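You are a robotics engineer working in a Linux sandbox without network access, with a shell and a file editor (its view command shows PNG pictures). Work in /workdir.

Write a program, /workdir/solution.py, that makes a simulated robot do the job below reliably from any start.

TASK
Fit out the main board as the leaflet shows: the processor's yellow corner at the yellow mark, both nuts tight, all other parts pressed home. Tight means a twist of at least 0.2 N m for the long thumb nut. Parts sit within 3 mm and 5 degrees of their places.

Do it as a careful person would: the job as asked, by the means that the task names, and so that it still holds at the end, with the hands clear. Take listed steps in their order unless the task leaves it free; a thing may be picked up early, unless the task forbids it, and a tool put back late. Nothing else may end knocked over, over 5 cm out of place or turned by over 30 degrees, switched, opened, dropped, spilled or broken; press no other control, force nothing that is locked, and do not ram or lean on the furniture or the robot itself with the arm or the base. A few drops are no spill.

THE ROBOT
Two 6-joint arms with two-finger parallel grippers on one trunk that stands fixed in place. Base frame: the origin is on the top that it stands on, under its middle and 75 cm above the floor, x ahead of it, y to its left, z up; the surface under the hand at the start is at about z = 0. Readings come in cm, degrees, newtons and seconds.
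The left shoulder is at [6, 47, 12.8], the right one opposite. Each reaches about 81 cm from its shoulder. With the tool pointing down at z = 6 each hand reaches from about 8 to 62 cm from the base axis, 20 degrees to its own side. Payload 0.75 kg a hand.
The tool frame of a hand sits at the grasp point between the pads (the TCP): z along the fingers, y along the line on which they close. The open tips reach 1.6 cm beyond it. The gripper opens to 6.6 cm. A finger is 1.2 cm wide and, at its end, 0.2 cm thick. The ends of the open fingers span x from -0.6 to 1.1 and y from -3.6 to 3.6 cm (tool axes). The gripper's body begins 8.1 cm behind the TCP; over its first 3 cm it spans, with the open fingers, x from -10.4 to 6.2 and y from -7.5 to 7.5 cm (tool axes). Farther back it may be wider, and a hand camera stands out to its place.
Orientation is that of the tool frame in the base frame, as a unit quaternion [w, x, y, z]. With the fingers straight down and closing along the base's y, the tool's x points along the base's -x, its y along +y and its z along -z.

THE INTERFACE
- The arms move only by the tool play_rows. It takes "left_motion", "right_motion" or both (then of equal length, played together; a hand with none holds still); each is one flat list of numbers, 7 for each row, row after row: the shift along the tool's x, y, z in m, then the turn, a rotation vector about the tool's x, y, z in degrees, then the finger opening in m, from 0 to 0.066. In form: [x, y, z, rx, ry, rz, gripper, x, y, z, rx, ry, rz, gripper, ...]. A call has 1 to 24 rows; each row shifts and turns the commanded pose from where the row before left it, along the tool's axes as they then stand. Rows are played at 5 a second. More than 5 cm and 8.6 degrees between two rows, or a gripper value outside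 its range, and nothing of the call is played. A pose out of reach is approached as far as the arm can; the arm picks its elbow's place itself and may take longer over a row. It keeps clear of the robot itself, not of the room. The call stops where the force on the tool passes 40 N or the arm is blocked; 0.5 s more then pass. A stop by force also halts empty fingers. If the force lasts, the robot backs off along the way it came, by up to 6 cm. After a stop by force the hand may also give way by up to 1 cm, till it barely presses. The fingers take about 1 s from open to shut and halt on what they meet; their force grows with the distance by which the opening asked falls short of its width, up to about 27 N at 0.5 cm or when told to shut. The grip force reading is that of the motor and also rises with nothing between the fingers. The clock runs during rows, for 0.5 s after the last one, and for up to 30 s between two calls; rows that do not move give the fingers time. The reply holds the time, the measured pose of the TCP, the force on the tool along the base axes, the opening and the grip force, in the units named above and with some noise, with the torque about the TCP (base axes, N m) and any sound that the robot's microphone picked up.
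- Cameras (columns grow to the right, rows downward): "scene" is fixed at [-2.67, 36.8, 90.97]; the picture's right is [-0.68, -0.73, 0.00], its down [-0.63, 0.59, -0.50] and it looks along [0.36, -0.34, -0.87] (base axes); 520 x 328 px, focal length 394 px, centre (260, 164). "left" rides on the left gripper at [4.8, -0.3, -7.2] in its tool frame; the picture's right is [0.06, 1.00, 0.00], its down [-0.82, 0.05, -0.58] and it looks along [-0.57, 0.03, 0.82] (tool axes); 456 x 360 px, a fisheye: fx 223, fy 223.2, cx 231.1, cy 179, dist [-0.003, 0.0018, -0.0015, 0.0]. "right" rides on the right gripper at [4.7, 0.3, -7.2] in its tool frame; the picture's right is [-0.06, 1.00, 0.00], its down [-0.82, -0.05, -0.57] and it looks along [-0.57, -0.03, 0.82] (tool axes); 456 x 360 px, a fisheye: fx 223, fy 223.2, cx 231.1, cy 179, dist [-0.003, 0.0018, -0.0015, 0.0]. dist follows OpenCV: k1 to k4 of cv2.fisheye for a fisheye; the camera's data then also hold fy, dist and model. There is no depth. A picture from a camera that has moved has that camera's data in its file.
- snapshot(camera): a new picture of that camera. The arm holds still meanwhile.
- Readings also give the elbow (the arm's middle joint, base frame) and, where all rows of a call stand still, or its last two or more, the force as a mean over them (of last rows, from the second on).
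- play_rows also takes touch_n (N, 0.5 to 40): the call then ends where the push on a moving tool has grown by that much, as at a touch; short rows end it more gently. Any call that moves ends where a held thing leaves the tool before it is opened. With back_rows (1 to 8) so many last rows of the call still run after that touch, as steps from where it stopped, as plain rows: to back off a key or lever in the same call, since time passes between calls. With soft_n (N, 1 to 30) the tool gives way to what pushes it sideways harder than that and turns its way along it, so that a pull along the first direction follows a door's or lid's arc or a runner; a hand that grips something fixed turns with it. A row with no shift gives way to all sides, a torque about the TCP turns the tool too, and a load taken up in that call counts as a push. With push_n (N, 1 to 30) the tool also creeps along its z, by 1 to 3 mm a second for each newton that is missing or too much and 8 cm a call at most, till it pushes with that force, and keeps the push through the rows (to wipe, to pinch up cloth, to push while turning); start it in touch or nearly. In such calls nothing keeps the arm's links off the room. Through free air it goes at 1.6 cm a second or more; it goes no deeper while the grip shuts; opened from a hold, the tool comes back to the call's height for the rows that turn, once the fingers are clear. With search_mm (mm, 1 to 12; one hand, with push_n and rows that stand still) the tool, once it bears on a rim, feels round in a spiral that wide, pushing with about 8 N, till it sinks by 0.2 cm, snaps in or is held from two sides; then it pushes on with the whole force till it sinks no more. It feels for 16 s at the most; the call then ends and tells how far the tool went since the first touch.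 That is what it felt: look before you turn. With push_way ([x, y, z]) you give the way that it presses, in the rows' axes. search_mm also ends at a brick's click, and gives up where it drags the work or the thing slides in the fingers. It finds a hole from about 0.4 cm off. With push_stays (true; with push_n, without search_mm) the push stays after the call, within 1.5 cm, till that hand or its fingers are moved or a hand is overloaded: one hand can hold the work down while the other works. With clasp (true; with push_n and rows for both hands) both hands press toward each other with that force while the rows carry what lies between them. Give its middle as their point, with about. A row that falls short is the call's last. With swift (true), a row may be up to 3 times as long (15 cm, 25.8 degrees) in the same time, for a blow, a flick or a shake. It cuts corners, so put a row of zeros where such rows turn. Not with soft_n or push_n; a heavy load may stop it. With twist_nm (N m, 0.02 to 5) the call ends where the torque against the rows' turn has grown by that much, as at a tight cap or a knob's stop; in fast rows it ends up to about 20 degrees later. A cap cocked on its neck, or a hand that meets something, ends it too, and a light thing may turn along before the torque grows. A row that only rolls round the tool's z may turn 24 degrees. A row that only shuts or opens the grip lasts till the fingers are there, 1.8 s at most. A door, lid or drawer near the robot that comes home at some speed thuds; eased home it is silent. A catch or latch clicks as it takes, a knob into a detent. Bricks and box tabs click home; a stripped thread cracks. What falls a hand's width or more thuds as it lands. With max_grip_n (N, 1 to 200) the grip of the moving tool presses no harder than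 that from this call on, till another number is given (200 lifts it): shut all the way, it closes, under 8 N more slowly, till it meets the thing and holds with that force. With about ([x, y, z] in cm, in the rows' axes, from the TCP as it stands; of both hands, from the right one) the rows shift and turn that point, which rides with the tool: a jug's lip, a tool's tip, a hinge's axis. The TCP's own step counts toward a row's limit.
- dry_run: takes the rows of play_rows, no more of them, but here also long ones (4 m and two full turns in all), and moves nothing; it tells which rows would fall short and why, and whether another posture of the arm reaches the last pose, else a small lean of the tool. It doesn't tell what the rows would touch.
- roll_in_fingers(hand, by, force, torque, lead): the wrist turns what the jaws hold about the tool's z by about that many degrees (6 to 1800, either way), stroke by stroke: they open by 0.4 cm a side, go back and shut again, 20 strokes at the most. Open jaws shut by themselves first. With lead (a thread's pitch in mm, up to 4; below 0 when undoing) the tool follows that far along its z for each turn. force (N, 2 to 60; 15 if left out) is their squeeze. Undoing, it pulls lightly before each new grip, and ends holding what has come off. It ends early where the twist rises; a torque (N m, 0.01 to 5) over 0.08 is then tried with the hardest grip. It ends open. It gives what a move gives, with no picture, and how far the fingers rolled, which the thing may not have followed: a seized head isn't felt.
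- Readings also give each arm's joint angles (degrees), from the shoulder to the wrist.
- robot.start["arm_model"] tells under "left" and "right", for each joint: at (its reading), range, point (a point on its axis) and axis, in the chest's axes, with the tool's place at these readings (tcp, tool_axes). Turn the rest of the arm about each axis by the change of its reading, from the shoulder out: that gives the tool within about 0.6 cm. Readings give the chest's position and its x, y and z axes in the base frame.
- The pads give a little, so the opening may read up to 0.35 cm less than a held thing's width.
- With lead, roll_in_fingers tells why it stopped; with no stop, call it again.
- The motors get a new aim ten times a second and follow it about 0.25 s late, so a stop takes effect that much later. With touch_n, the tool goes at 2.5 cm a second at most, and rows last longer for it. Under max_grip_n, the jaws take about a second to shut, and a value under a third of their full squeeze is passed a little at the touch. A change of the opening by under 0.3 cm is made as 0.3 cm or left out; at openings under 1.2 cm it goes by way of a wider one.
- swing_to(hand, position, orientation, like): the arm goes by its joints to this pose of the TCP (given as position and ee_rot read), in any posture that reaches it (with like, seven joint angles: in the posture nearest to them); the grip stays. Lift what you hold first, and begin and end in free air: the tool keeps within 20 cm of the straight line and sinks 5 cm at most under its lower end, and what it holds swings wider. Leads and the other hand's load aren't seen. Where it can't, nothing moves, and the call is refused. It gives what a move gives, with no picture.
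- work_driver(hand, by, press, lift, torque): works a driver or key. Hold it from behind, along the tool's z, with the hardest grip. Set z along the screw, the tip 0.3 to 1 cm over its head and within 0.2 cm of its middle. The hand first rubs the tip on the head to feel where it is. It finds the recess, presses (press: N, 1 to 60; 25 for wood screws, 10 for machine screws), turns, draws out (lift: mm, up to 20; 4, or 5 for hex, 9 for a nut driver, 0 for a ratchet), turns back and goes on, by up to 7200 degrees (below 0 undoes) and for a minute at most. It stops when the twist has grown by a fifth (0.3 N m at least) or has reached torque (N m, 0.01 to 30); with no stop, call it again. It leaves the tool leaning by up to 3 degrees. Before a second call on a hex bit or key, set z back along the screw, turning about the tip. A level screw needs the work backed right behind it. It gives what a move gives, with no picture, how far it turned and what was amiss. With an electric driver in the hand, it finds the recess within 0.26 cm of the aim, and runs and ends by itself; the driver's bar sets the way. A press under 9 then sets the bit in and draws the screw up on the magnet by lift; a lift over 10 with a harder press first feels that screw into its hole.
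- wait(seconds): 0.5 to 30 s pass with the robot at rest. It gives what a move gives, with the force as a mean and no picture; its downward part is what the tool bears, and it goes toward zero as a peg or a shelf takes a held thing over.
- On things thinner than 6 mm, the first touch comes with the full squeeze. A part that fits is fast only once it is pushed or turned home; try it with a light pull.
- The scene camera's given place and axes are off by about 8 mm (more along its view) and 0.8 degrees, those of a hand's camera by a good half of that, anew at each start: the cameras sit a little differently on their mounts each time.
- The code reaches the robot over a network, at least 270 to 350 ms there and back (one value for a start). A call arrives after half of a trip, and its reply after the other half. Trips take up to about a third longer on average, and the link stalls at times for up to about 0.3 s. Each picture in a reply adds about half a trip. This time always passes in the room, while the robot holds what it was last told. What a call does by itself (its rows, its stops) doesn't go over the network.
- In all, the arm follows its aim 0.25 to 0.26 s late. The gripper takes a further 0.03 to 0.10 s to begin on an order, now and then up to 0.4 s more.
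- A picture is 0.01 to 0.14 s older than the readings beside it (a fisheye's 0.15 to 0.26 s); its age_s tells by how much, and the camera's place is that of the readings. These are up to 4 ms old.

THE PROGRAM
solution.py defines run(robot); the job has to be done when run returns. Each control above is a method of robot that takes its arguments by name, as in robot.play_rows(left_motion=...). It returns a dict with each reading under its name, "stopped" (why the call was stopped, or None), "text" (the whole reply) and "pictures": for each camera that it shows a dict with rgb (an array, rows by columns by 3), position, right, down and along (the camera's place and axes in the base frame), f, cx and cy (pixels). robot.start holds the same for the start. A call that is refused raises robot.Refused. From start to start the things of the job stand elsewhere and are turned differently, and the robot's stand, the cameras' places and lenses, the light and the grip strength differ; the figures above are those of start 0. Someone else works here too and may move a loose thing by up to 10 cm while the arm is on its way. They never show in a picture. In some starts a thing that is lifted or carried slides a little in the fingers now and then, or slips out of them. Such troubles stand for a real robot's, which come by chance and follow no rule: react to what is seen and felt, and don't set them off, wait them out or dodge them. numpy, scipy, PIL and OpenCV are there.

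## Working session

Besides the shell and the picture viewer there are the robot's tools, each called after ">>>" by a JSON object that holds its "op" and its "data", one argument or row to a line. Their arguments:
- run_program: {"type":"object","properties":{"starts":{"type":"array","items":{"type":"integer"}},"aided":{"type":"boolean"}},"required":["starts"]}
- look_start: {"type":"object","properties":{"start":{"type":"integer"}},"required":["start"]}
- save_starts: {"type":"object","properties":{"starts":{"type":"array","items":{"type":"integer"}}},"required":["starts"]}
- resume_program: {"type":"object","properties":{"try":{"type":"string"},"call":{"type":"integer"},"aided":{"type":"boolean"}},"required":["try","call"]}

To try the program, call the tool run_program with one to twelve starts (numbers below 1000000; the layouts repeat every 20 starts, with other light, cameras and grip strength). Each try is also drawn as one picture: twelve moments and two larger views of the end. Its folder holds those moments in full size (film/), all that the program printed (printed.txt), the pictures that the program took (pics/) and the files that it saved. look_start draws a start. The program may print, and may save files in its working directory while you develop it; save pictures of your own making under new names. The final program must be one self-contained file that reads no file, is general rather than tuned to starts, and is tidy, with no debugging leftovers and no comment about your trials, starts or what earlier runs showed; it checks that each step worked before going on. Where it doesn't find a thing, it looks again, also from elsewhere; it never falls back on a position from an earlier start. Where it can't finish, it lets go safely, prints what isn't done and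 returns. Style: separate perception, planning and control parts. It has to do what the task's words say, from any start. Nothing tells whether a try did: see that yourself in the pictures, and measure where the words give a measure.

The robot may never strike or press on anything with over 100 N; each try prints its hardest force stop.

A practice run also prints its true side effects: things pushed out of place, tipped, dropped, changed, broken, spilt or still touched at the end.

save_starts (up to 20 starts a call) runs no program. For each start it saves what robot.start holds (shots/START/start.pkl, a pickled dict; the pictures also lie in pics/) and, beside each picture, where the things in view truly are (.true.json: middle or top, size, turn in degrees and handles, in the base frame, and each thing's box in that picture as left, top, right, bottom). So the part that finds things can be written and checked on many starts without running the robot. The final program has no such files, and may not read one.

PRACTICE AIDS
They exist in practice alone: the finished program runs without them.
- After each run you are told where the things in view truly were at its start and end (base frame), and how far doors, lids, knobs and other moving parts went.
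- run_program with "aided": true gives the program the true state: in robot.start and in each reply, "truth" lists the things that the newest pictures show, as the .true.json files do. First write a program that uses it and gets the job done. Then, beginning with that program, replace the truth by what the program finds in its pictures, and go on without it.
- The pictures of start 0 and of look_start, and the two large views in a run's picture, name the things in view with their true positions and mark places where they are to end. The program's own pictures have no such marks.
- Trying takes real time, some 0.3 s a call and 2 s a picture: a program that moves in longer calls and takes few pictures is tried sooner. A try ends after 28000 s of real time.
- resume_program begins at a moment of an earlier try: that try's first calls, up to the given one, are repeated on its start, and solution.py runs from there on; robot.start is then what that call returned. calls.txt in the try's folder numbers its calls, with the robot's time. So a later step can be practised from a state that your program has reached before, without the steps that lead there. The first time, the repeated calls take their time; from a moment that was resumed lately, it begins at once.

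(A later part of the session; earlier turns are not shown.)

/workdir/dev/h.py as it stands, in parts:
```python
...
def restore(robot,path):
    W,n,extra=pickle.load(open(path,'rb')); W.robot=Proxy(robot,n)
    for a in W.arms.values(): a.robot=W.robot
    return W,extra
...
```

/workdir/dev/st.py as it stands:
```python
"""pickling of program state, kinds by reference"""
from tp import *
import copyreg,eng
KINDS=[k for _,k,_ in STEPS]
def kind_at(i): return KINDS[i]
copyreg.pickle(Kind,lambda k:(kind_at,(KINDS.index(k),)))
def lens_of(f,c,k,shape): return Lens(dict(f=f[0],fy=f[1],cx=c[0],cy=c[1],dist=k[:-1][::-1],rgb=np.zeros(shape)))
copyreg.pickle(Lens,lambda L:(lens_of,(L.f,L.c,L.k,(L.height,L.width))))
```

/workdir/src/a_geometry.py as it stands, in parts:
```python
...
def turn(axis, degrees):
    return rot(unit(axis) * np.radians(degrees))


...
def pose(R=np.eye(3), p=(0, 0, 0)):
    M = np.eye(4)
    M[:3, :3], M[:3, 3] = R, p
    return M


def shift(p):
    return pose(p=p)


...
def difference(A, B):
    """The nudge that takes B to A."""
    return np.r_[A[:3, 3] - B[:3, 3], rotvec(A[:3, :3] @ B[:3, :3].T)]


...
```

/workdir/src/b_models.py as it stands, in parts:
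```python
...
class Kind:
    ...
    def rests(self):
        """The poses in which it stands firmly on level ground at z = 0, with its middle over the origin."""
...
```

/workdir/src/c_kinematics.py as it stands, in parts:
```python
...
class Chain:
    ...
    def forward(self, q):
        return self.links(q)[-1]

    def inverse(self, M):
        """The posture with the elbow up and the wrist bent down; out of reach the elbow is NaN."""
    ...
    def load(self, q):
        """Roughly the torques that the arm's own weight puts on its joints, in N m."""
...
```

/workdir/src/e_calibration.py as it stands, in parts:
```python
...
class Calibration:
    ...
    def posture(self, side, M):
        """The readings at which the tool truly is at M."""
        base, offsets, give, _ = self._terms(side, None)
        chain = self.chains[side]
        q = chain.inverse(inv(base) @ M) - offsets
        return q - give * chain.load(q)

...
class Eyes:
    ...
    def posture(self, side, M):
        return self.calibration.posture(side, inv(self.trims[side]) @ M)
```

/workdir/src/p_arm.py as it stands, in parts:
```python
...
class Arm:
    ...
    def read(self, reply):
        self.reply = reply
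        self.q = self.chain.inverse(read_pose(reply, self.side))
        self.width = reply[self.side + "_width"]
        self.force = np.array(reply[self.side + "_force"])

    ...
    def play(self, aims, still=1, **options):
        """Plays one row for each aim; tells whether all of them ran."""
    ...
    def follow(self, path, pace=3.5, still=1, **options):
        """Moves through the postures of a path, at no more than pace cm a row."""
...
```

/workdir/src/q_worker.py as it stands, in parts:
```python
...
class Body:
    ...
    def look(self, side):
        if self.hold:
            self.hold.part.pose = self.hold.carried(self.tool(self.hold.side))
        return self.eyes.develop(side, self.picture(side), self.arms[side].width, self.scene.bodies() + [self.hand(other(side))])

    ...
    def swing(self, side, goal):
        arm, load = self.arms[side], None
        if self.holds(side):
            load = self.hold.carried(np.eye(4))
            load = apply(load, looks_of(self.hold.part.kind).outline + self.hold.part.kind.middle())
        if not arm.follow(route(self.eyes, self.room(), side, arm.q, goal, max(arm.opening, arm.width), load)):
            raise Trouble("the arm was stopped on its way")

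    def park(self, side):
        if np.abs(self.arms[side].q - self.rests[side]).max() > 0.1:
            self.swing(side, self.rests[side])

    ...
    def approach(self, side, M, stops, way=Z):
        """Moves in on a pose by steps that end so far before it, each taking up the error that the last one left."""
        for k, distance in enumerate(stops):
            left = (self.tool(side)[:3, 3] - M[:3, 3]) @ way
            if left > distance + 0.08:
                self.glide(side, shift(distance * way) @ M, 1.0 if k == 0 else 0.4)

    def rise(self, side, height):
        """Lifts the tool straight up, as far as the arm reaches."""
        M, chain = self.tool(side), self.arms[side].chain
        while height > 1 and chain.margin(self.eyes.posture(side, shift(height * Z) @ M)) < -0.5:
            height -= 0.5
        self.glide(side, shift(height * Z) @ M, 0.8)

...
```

>>> {"op": "run_program", "data": {
  "starts": [5,6],
  "aided": true
}}

```text
start 5: the program ran to its end; ended at 93 s after 46 calls; force stops 0; side effects: none; picture: runs/016_start5/film.png
truly, at the start (base frame, cm): processor middle [33.6, -21.5, 1.9], turned -90.0 degrees; heat sink middle [53.3, -35.3, 2.2], turned 11.0 degrees; processor fan middle [41.4, -34.8, 1.6], turned -132.0 degrees; long thumb nut middle [44.4, -18.6, 1.8], turned -85.0 degrees; blue memory module middle [28.0, -27.0, 2.6], turned -90.0 degrees; long thumb nut middle [40.0, -24.7, 2.7], turned -90.0 degrees; blue memory module middle [23.4, -27.0, 2.6], turned -90.0 degrees; green network card middle [46.4, 31.0, 2.5], turned 87.0 degrees; red sound card middle [44.5, 25.5, 3.7], turned -90.0 degrees; chipset cooler middle [43.2, 21.3, 1.9], turned 176.0 degrees; black beeper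 middle [55.1, 18.8, 0.7], turned -15.0 degrees; orange firmware module middle [50.8, 23.4, 1.5], turned 81.0 degrees; purple security module middle [35.1, 26.7, 1.5], turned 45.0 degrees; teal flash module middle [47.3, 21.4, 1.5], turned -78.0 degrees; yellow loopback plug middle [18.3, 23.9, 0.6], turned 162.0 degrees; yellow loopback plug middle [22.8, 7.7, 1.4], turned -92.0 degrees
truly, at the end (base frame, cm): processor middle [33.6, -21.5, 1.9], turned -90.0 degrees; heat sink middle [53.3, -35.3, 2.2], turned 11.0 degrees; processor fan middle [41.4, -34.8, 1.6], turned -132.0 degrees; long thumb nut middle [44.4, -18.6, 1.8], turned -85.0 degrees; blue memory module middle [28.0, -27.0, 2.6], turned -90.0 degrees; long thumb nut middle [40.0, -24.7, 2.7], turned -90.0 degrees; blue memory module middle [23.4, -27.0, 2.6], turned -90.0 degrees; green network card middle [46.4, 31.0, 2.5], turned 87.0 degrees; red sound card middle [44.5, 25.5, 3.7], turned -90.0 degrees; chipset cooler middle [43.2, 21.3, 1.9], turned 176.0 degrees; black beeper middle [55.1, 18.8, 0.7], turned -15.0 degrees; orange firmware module middle [50.8, 23.4, 1.5], turned 81.0 degrees; purple security module middle [35.1, 26.7, 1.5], turned 45.0 degrees; teal flash module middle [47.3, 21.4, 1.5], turned -78.0 degrees; yellow loopback plug middle [18.3, 23.9, 0.6], turned 162.0 degrees; yellow loopback plug middle [22.8, 7.7, 1.4], turned -92.0 degrees

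start 6: the program ran to its end; ended at 96 s after 46 calls; force stops 0; side effects: none; picture: runs/016_start6/film.png
truly, at the start (base frame, cm): processor middle [33.6, -16.5, 1.9], turned -90.0 degrees; heat sink middle [49.8, -26.8, 2.3], turned 113.0 degrees; processor fan middle [38.6, -31.8, 1.6], turned 155.0 degrees; long thumb nut middle [41.6, -14.1, 1.8], turned -126.0 degrees; blue memory module middle [28.0, -22.0, 2.6], turned -90.0 degrees; long thumb nut middle [40.0, -19.7, 2.7], turned -90.0 degrees; blue memory module middle [23.4, -22.0, 2.6], turned -90.0 degrees; green network card middle [44.5, 36.0, 3.7], turned -90.0 degrees; red sound card middle [45.0, 28.7, 1.5], turned -20.0 degrees; chipset cooler middle [54.1, 25.7, 1.2], turned -73.0 degrees; black beeper middle [29.1, 20.2, 1.5], turned -111.0 degrees; orange firmware module middle [38.0, 27.6, 1.5], turned 146.0 degrees; purple security module middle [53.4, 35.5, 0.9], turned -31.0 degrees; teal flash module middle [37.2, 20.0, 1.5], turned 99.0 degrees; yellow loopback plug middle [26.4, 38.6, 1.4], turned 18.0 degrees; yellow loopback plug middle [15.6, 8.5, 0.6], turned 75.0 degrees
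truly, at the end (base frame, cm): processor middle [33.6, -16.5, 1.9], turned -90.0 degrees; heat sink middle [49.8, -26.8, 2.3], turned 113.0 degrees; processor fan middle [38.6, -31.8, 1.6], turned 155.0 degrees; long thumb nut middle [41.6, -14.1, 1.8], turned -126.0 degrees; blue memory module middle [28.0, -22.0, 2.6], turned -90.0 degrees; long thumb nut middle [40.0, -19.7, 2.7], turned -90.0 degrees; blue memory module middle [23.4, -22.0, 2.6], turned -90.0 degrees; green network card middle [44.5, 36.0, 3.7], turned -90.0 degrees; red sound card middle [45.0, 28.7, 1.5], turned -20.0 degrees; chipset cooler middle [54.1, 25.7, 1.2], turned -73.0 degrees; black beeper middle [29.1, 20.2, 1.5], turned -111.0 degrees; orange firmware module middle [38.0, 27.6, 1.5], turned 146.0 degrees; teal flash module middle [37.2, 20.0, 1.5], turned 99.0 degrees; yellow loopback plug middle [26.4, 38.6, 1.4], turned 18.0 degrees; yellow loopback plug middle [15.6, 8.5, 0.6], turned 75.0 degrees; white loopback plug middle [18.1, 31.0, 0.9], turned -13.0 degrees
```

```bash
cd /workdir/dev; cat > t1.py <<'EOF'
from st import *
def jac(c,q):
    M=c.forward(q); return np.array([difference(c.forward(q+1e-5*e),M)/1e-5 for e in np.eye(6)]).T
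for f in sorted(glob.glob('/workdir/runs/016*/k.pkl')):
    D,C=pickle.load(open(f,'rb'))
    for side in SIDES:
        E=[];T=[]
        for s,aim,q,F,Tq,_ in D:
            if s!=side: continue
            J=jac(C[s],q); T.append(J.T@np.r_[np.array(F)/100,Tq]); E.append(aim-q)
        E=np.array(E);T=np.array(T)
        for j in range(6):
            A=np.c_[E[:,j],np.ones(len(E))]; k=np.linalg.lstsq(A,T[:,j],rcond=None)[0]
            print(f[-12:-6],side,j,'kp %.1f off %.3f res %.3f Nm = %.3f deg; range of e %.2f..%.2f'%(*k,np.std(A@k-T[:,j]),np.degrees(np.std(A@k-T[:,j])/k[0]),*np.degrees([E[:,j].min(),E[:,j].max()])))
EOF
python t1.py
```

```text
start5 left 0 kp 24.4 off 0.174 res 0.436 Nm = 1.023 deg; range of e -0.73..0.12
start5 left 1 kp -76.1 off 0.970 res 1.027 Nm = -0.773 deg; range of e -0.80..1.28
start5 left 2 kp -249.7 off -2.313 res 1.038 Nm = -0.238 deg; range of e -1.30..0.42
start5 left 3 kp -23.3 off 0.137 res 0.379 Nm = -0.932 deg; range of e 0.05..0.95
start5 left 4 kp 11.9 off -0.317 res 1.032 Nm = 4.948 deg; range of e -0.57..0.87
start5 left 5 kp -5.3 off -0.012 res 0.042 Nm = -0.453 deg; range of e -0.69..0.24
start5 right 0 kp -8.9 off 0.066 res 0.461 Nm = -2.982 deg; range of e -0.14..0.89
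start5 right 1 kp -49.2 off 0.529 res 0.965 Nm = -1.123 deg; range of e -0.41..0.92
start5 right 2 kp -285.6 off -1.817 res 0.887 Nm = -0.178 deg; range of e -1.20..0.38
start5 right 3 kp -12.9 off -0.076 res 0.306 Nm = -1.355 deg; range of e -1.26..0.18
start5 right 4 kp -21.5 off -0.105 res 1.399 Nm = -3.724 deg; range of e -0.07..0.69
start5 right 5 kp 0.0 off 0.006 res 0.040 Nm = 107.101 deg; range of e -0.33..0.96
start6 left 0 kp -29.8 off -0.015 res 0.384 Nm = -0.738 deg; range of e -0.49..0.22
start6 left 1 kp -81.6 off 0.454 res 0.687 Nm = -0.482 deg; range of e -0.62..0.79
start6 left 2 kp -210.6 off -0.924 res 1.169 Nm = -0.318 deg; range of e -0.83..0.36
start6 left 3 kp -16.8 off 0.073 res 0.303 Nm = -1.035 deg; range of e -0.19..0.71
start6 left 4 kp 23.7 off -0.288 res 0.977 Nm = 2.362 deg; range of e -0.63..0.61
start6 left 5 kp -6.1 off -0.012 res 0.034 Nm = -0.317 deg; range of e -0.58..0.27
start6 right 0 kp -21.2 off 0.196 res 0.518 Nm = -1.402 deg; range of e 0.03..0.75
start6 right 1 kp -40.0 off 0.483 res 0.852 Nm = -1.221 deg; range of e -0.47..0.93
start6 right 2 kp -275.5 off -2.192 res 1.210 Nm = -0.252 deg; range of e -1.31..0.38
start6 right 3 kp -26.9 off -0.226 res 0.249 Nm = -0.531 deg; range of e -1.26..0.26
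start6 right 4 kp -84.4 off 0.022 res 1.502 Nm = -1.020 deg; range of e -0.34..0.75
start6 right 5 kp -5.2 off 0.034 res 0.032 Nm = -0.359 deg; range of e -0.25..0.71
```

```bash
cd /workdir; cat >> src/p_arm.py <<'EOF'

    def anchor(self):
        """In free air, commands the present pose outright, so that the aim is known exactly."""
        M = self.chain.forward(self.q)
        x, y, z, w = Rotation.from_matrix(M[:3, :3]).as_quat().tolist()
        self.aim, self.bias = self.q.copy(), np.zeros(6)
        self.read(self.robot.swing_to(hand=self.side, position=M[:3, 3].tolist(), orientation=[w, x, y, z]))
EOF
cat > solution.py <<'EOF'
import sys; sys.path.insert(0,'/workdir/dev')
from h import *
def run(robot):
    W,x=restore(robot,'/workdir/runs/010_start0/cp_survey.pkl'); D=[]; rng=np.random.default_rng(1); side='left'; arm=W.arms[side]
    W.park('right'); arm.anchor()
    def rec(tag): r=arm.reply; D.append((tag,arm.aim.copy(),arm.q.copy(),r[side+'_force'],r[side+'_ft_torque'],r.get(side+'_mean force')))
    for i in range(15):
        q=W.rests[side]+np.radians(rng.uniform(-1,1,6)*[25,8,12,35,25,60]) if i%3==0 else arm.q+np.radians(rng.normal(0,0.8,6))
        arm.follow([q],still=2); rec('free')
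    arm.opening=0
    for n,(p,R) in enumerate([((-10,14.5,0.8),DOWN),((12,15,0.8),turn(X,-40)@turn(Z,-90)@DOWN),((12,15,0.8),turn(Y,-35)@turn(Z,-90)@DOWN)]):
        T=pose(R,p)@shift(-TIP); W.swing(side,W.eyes.posture(side,shift(3*Z)@T)); W.look(side); W.approach(side,T,(1,0.0)); rec(n)
        A=arm.chain.forward(arm.aim)
        for d in (0.4,0.8,1.2,1.6,2.0):
            if not arm.play([arm.chain.inverse(shift(-d*Z)@A)],2): break
            rec(n)
        W.rise(side,4)
    pickle.dump((D,arm.chain),open('k.pkl','wb'))
EOF
```

```text
(no output)
```

>>> {"op": "resume_program", "data": {
  "try": "010_start0",
  "call": 40
}}

```text
start 0: the program ran to its end; ended at 164 s after 46 calls; force stops 1, the hardest at 49 N; side effects: none; picture: runs/017_start0/film.png
truly, at the start (base frame, cm): processor middle [33.6, -16.5, 1.9], turned -90.0 degrees; heat sink middle [47.8, -22.0, 2.3], turned -90.0 degrees; processor fan middle [44.4, -33.2, 1.6], turned 83.0 degrees; long thumb nut middle [42.2, -12.9, 1.8], turned 117.0 degrees; blue memory module middle [28.0, -22.0, 2.6], turned -90.0 degrees; long thumb nut middle [40.0, -19.7, 2.7], turned -90.0 degrees; blue memory module middle [23.4, -22.0, 2.6], turned -90.0 degrees; green network card middle [49.5, 32.8, 2.4], turned -168.0 degrees; red sound card middle [40.7, 27.3, 1.5], turned 84.0 degrees; chipset cooler middle [54.4, 10.9, 1.1], turned 148.0 degrees; black beeper middle [34.7, 19.7, 1.5], turned 50.0 degrees; orange firmware module middle [34.6, 32.6, 1.5], turned -106.0 degrees; purple security module middle [47.8, 26.5, 1.5], turned -114.0 degrees; teal flash module middle [53.7, 20.1, 0.8], turned 39.0 degrees; yellow loopback plug middle [15.2, 14.1, 0.6],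 turned -133.0 degrees; yellow loopback plug middle [22.1, 5.0, 1.4], turned 77.0 degrees
truly, at the end (base frame, cm): processor middle [33.6, -16.5, 1.9], turned -90.0 degrees; heat sink middle [47.8, -22.0, 2.3], turned -90.0 degrees; processor fan middle [44.4, -33.2, 1.6], turned 83.0 degrees; long thumb nut middle [42.2, -12.9, 1.8], turned 117.0 degrees; blue memory module middle [28.0, -22.0, 2.6], turned -90.0 degrees; long thumb nut middle [40.0, -19.7, 2.7], turned -90.0 degrees; blue memory module middle [23.4, -22.0, 2.6], turned -90.0 degrees; green network card middle [49.6, 32.8, 2.4], turned -168.0 degrees; red sound card middle [40.7, 27.3, 1.5], turned 84.0 degrees; chipset cooler middle [54.4, 10.9, 1.1], turned 148.0 degrees; black beeper middle [34.7, 19.7, 1.5], turned 50.0 degrees; orange firmware module middle [34.6, 32.6, 1.5], turned -106.0 degrees; purple security module middle [47.9, 26.5, 1.5], turned -114.0 degrees; teal flash module middle [53.7, 20.1, 0.8], turned 39.0 degrees; yellow loopback plug middle [15.2, 14.1, 0.6], turned -133.0 degrees; yellow loopback plug middle [22.1, 5.0, 1.4], turned 77.0 degrees
```

```bash
cd /workdir/dev; cat > t1.py <<'EOF'
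from st import *
def jac(c,q):
    M=c.forward(q); return np.array([difference(c.forward(q+1e-5*e),M)/1e-5 for e in np.eye(6)]).T
D,C=pickle.load(open('/workdir/runs/017_start0/k.pkl','rb')); np.set_printoptions(precision=2)
for tag,aim,q,F,Tq,m in D:
    J=jac(C,q); print(tag,'e',np.degrees(aim-q),'tau',-J.T@np.r_[np.array(m or F)/100,Tq],'F',np.array(m or F),C.forward(q)[:3,3] if tag!='free' else '')
EOF
python t1.py
```

```text
free e [-0.2  -0.25 -0.68  0.36  0.13 -0.31] tau [-0.79 -0.06 -1.86  0.27 -1.54 -0.04] F [-5.14  3.16 -1.86] 
free e [ 0.01  0.03 -0.63  0.22  0.26  0.31] tau [-0.15  1.26  1.26 -0.33  0.06  0.07] F [0.35 0.09 3.8 ] 
free e [-0.12 -1.11 -0.8   0.4  -0.1   0.05] tau [ 0.   -1.57 -0.85  0.38  0.11 -0.02] F [ 2.04 -0.75 -3.  ] 
free e [-0.23 -1.1  -0.26 -0.18  0.43  0.15] tau [-0.59 -0.06  2.85 -0.05  1.85 -0.  ] F [ 6.81 -6.16  3.37] 
free e [ 0.07 -0.94 -0.84 -0.31  0.32  0.24] tau [-0.14 -1.22 -0.95 -0.35  0.62 -0.02] F [ 1.17 -1.29 -5.17] 
free e [ 0.17 -0.9  -0.54  0.12 -0.08  0.06] tau [ 0.08 -1.3  -1.19 -0.01  0.56  0.01] F [ 0.31 -1.62 -5.74] 
free e [ 0.05 -0.51 -0.28  0.09  0.12 -0.5 ] tau [-0.04 -0.25 -2.45  0.38 -0.92 -0.04] F [-6.07  2.82 -6.87] 
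free e [-0.32 -1.21 -0.28  0.21 -0.01 -0.41] tau [ 0.25 -1.05 -0.22  0.21  0.68 -0.02] F [ 2.34 -1.86 -2.37] 
free e [-0.04 -0.36  0.28  0.1   0.14 -0.12] tau [ 0.15  1.02  1.29 -0.11  0.31  0.02] F [ 0.32 -0.63  3.5 ] 
free e [ 0.36 -0.03 -0.12  0.51 -0.2   0.2 ] tau [ 0.04  0.71  0.74 -0.12 -0.41 -0.02] F [-0.34 -0.47  3.78] 
free e [ 0.44 -0.37 -0.62  0.26 -0.15  0.14] tau [-0.64 -0.34 -2.77  0.32 -1.2   0.  ] F [-4.82  6.47 -3.94] 
free e [ 0.29 -0.27 -0.8   0.36  0.08  0.19] tau [-0.58 -0.31 -2.63  0.51 -1.05  0.02] F [-4.83  6.07 -4.13] 
free e [ 0.12 -0.83 -1.07  0.08  0.41  0.09] tau [ 0.03 -1.37 -0.83  0.1   0.86  0.08] F [ 1.77 -0.99 -5.37] 
free e [-0.04 -0.97 -0.08  0.14 -0.29 -0.23] tau [ 0.27 -0.41  2.54 -0.12  1.34 -0.04] F [ 7.9  -4.97  6.08] 
free e [ 0.09 -0.08 -0.68  0.11  0.09  0.01] tau [-0.15 -0.24 -2.4   0.19 -0.86  0.05] F [-5.88  3.33 -6.76] 
0 e [-0.18 -0.41  0.35 -0.15 -0.37  0.32] tau [ 0.02  1.33  1.31 -0.08  0.07 -0.06] F [ 1.1 -1.3  3.9] [27.64 16.8   2.64]
0 e [-0.2   0.19  0.35 -0.13 -0.71  0.31] tau [-0.14  5.26  3.89 -0.05 -0.02 -0.1 ] F [ 1.62 -1.08 14.94] [27.63 16.81  2.62]
0 e [-0.22  0.79  0.38 -0.1  -1.09  0.19] tau [-0.21  8.59  4.08 -0.12 -1.37 -0.16] F [-1.73  4.25 26.15] [27.63 16.81  2.62]
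0 e [-0.19  1.43  0.34 -0.2  -1.37  0.3 ] tau [-0.2  10.57  5.02 -0.04 -1.61 -0.11] F [-2.52  5.14 32.05] [27.63 16.81  2.61]
1 e [-0.02  0.8  -0.18  0.22 -0.97  0.66] tau [ 1.19  4.6  -1.08 -0.03 -2.59 -0.02] F [-13.3   5.7  11.8] [49.95 18.92  3.21]
1 e [-0.12  0.87  0.37  0.32 -1.44  0.82] tau [ 1.13  6.17 -0.56  0.18 -3.23 -0.02] F [-14.06   6.97  15.58] [50.15 18.84  3.2 ]
1 e [-0.19  1.19  0.54  0.32 -1.73  1.13] tau [ 0.79  7.47 -0.4   0.28 -3.57  0.05] F [-15.88   8.73  18.59] [50.24 18.82  3.19]
1 e [-0.22  1.51  0.69  0.74 -1.4   1.03] tau [-0.5   9.7   2.92  1.07 -2.36  0.03] F [-8.2   6.98 21.51] [50.54 18.74  3.21]
1 e [-0.26  1.87  0.72  0.76 -1.56  1.19] tau [-0.44 11.06  2.8   1.09 -3.    0.09] F [-11.16   8.72  24.99] [50.6  18.72  3.17]
1 e [-0.29  2.31  0.75  0.82 -1.72  1.27] tau [-0.09 12.62  2.9   1.25 -3.69  0.09] F [-14.07   9.87  28.63] [50.67 18.69  3.19]
2 e [-0.23  0.4  -0.04  0.39  0.16 -0.35] tau [-0.26  2.49  0.84 -0.15 -0.31  0.03] F [-1.8  1.7  5.6] [48.4  17.81  2.15]
2 e [-0.13  0.77  0.12  0.47 -0.29 -0.56] tau [-0.15  4.41  0.01 -0.05 -1.36  0.04] F [-8.04  5.37 11.15] [48.43 17.78  2.13]
2 e [-0.06  1.13  0.29  0.59 -0.62 -0.7 ] tau [-0.31  6.17  0.11 -0.09 -1.78  0.08] F [-10.91   7.67  15.27] [48.49 17.71  2.12]
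2 e [ 0.06  1.35  0.47  0.12 -0.72 -0.31] tau [ 0.06  8.23  1.92 -0.49 -1.45 -0.03] F [-9.77  6.02 19.08] [48.61 17.57  2.06]
2 e [ 0.03  1.74  0.55  0.29 -0.74 -0.66] tau [-0.12  9.64  2.02 -0.54 -1.83 -0.02] F [-11.89   7.77  22.45] [48.7  17.5   2.04]
2 e [ 0.05  2.16  0.59  0.11 -0.73 -0.76] tau [ 0.27 11.25  3.64 -0.73 -1.39  0.01] F [-10.72   5.92  25.09] [48.81 17.41  2.06]
```

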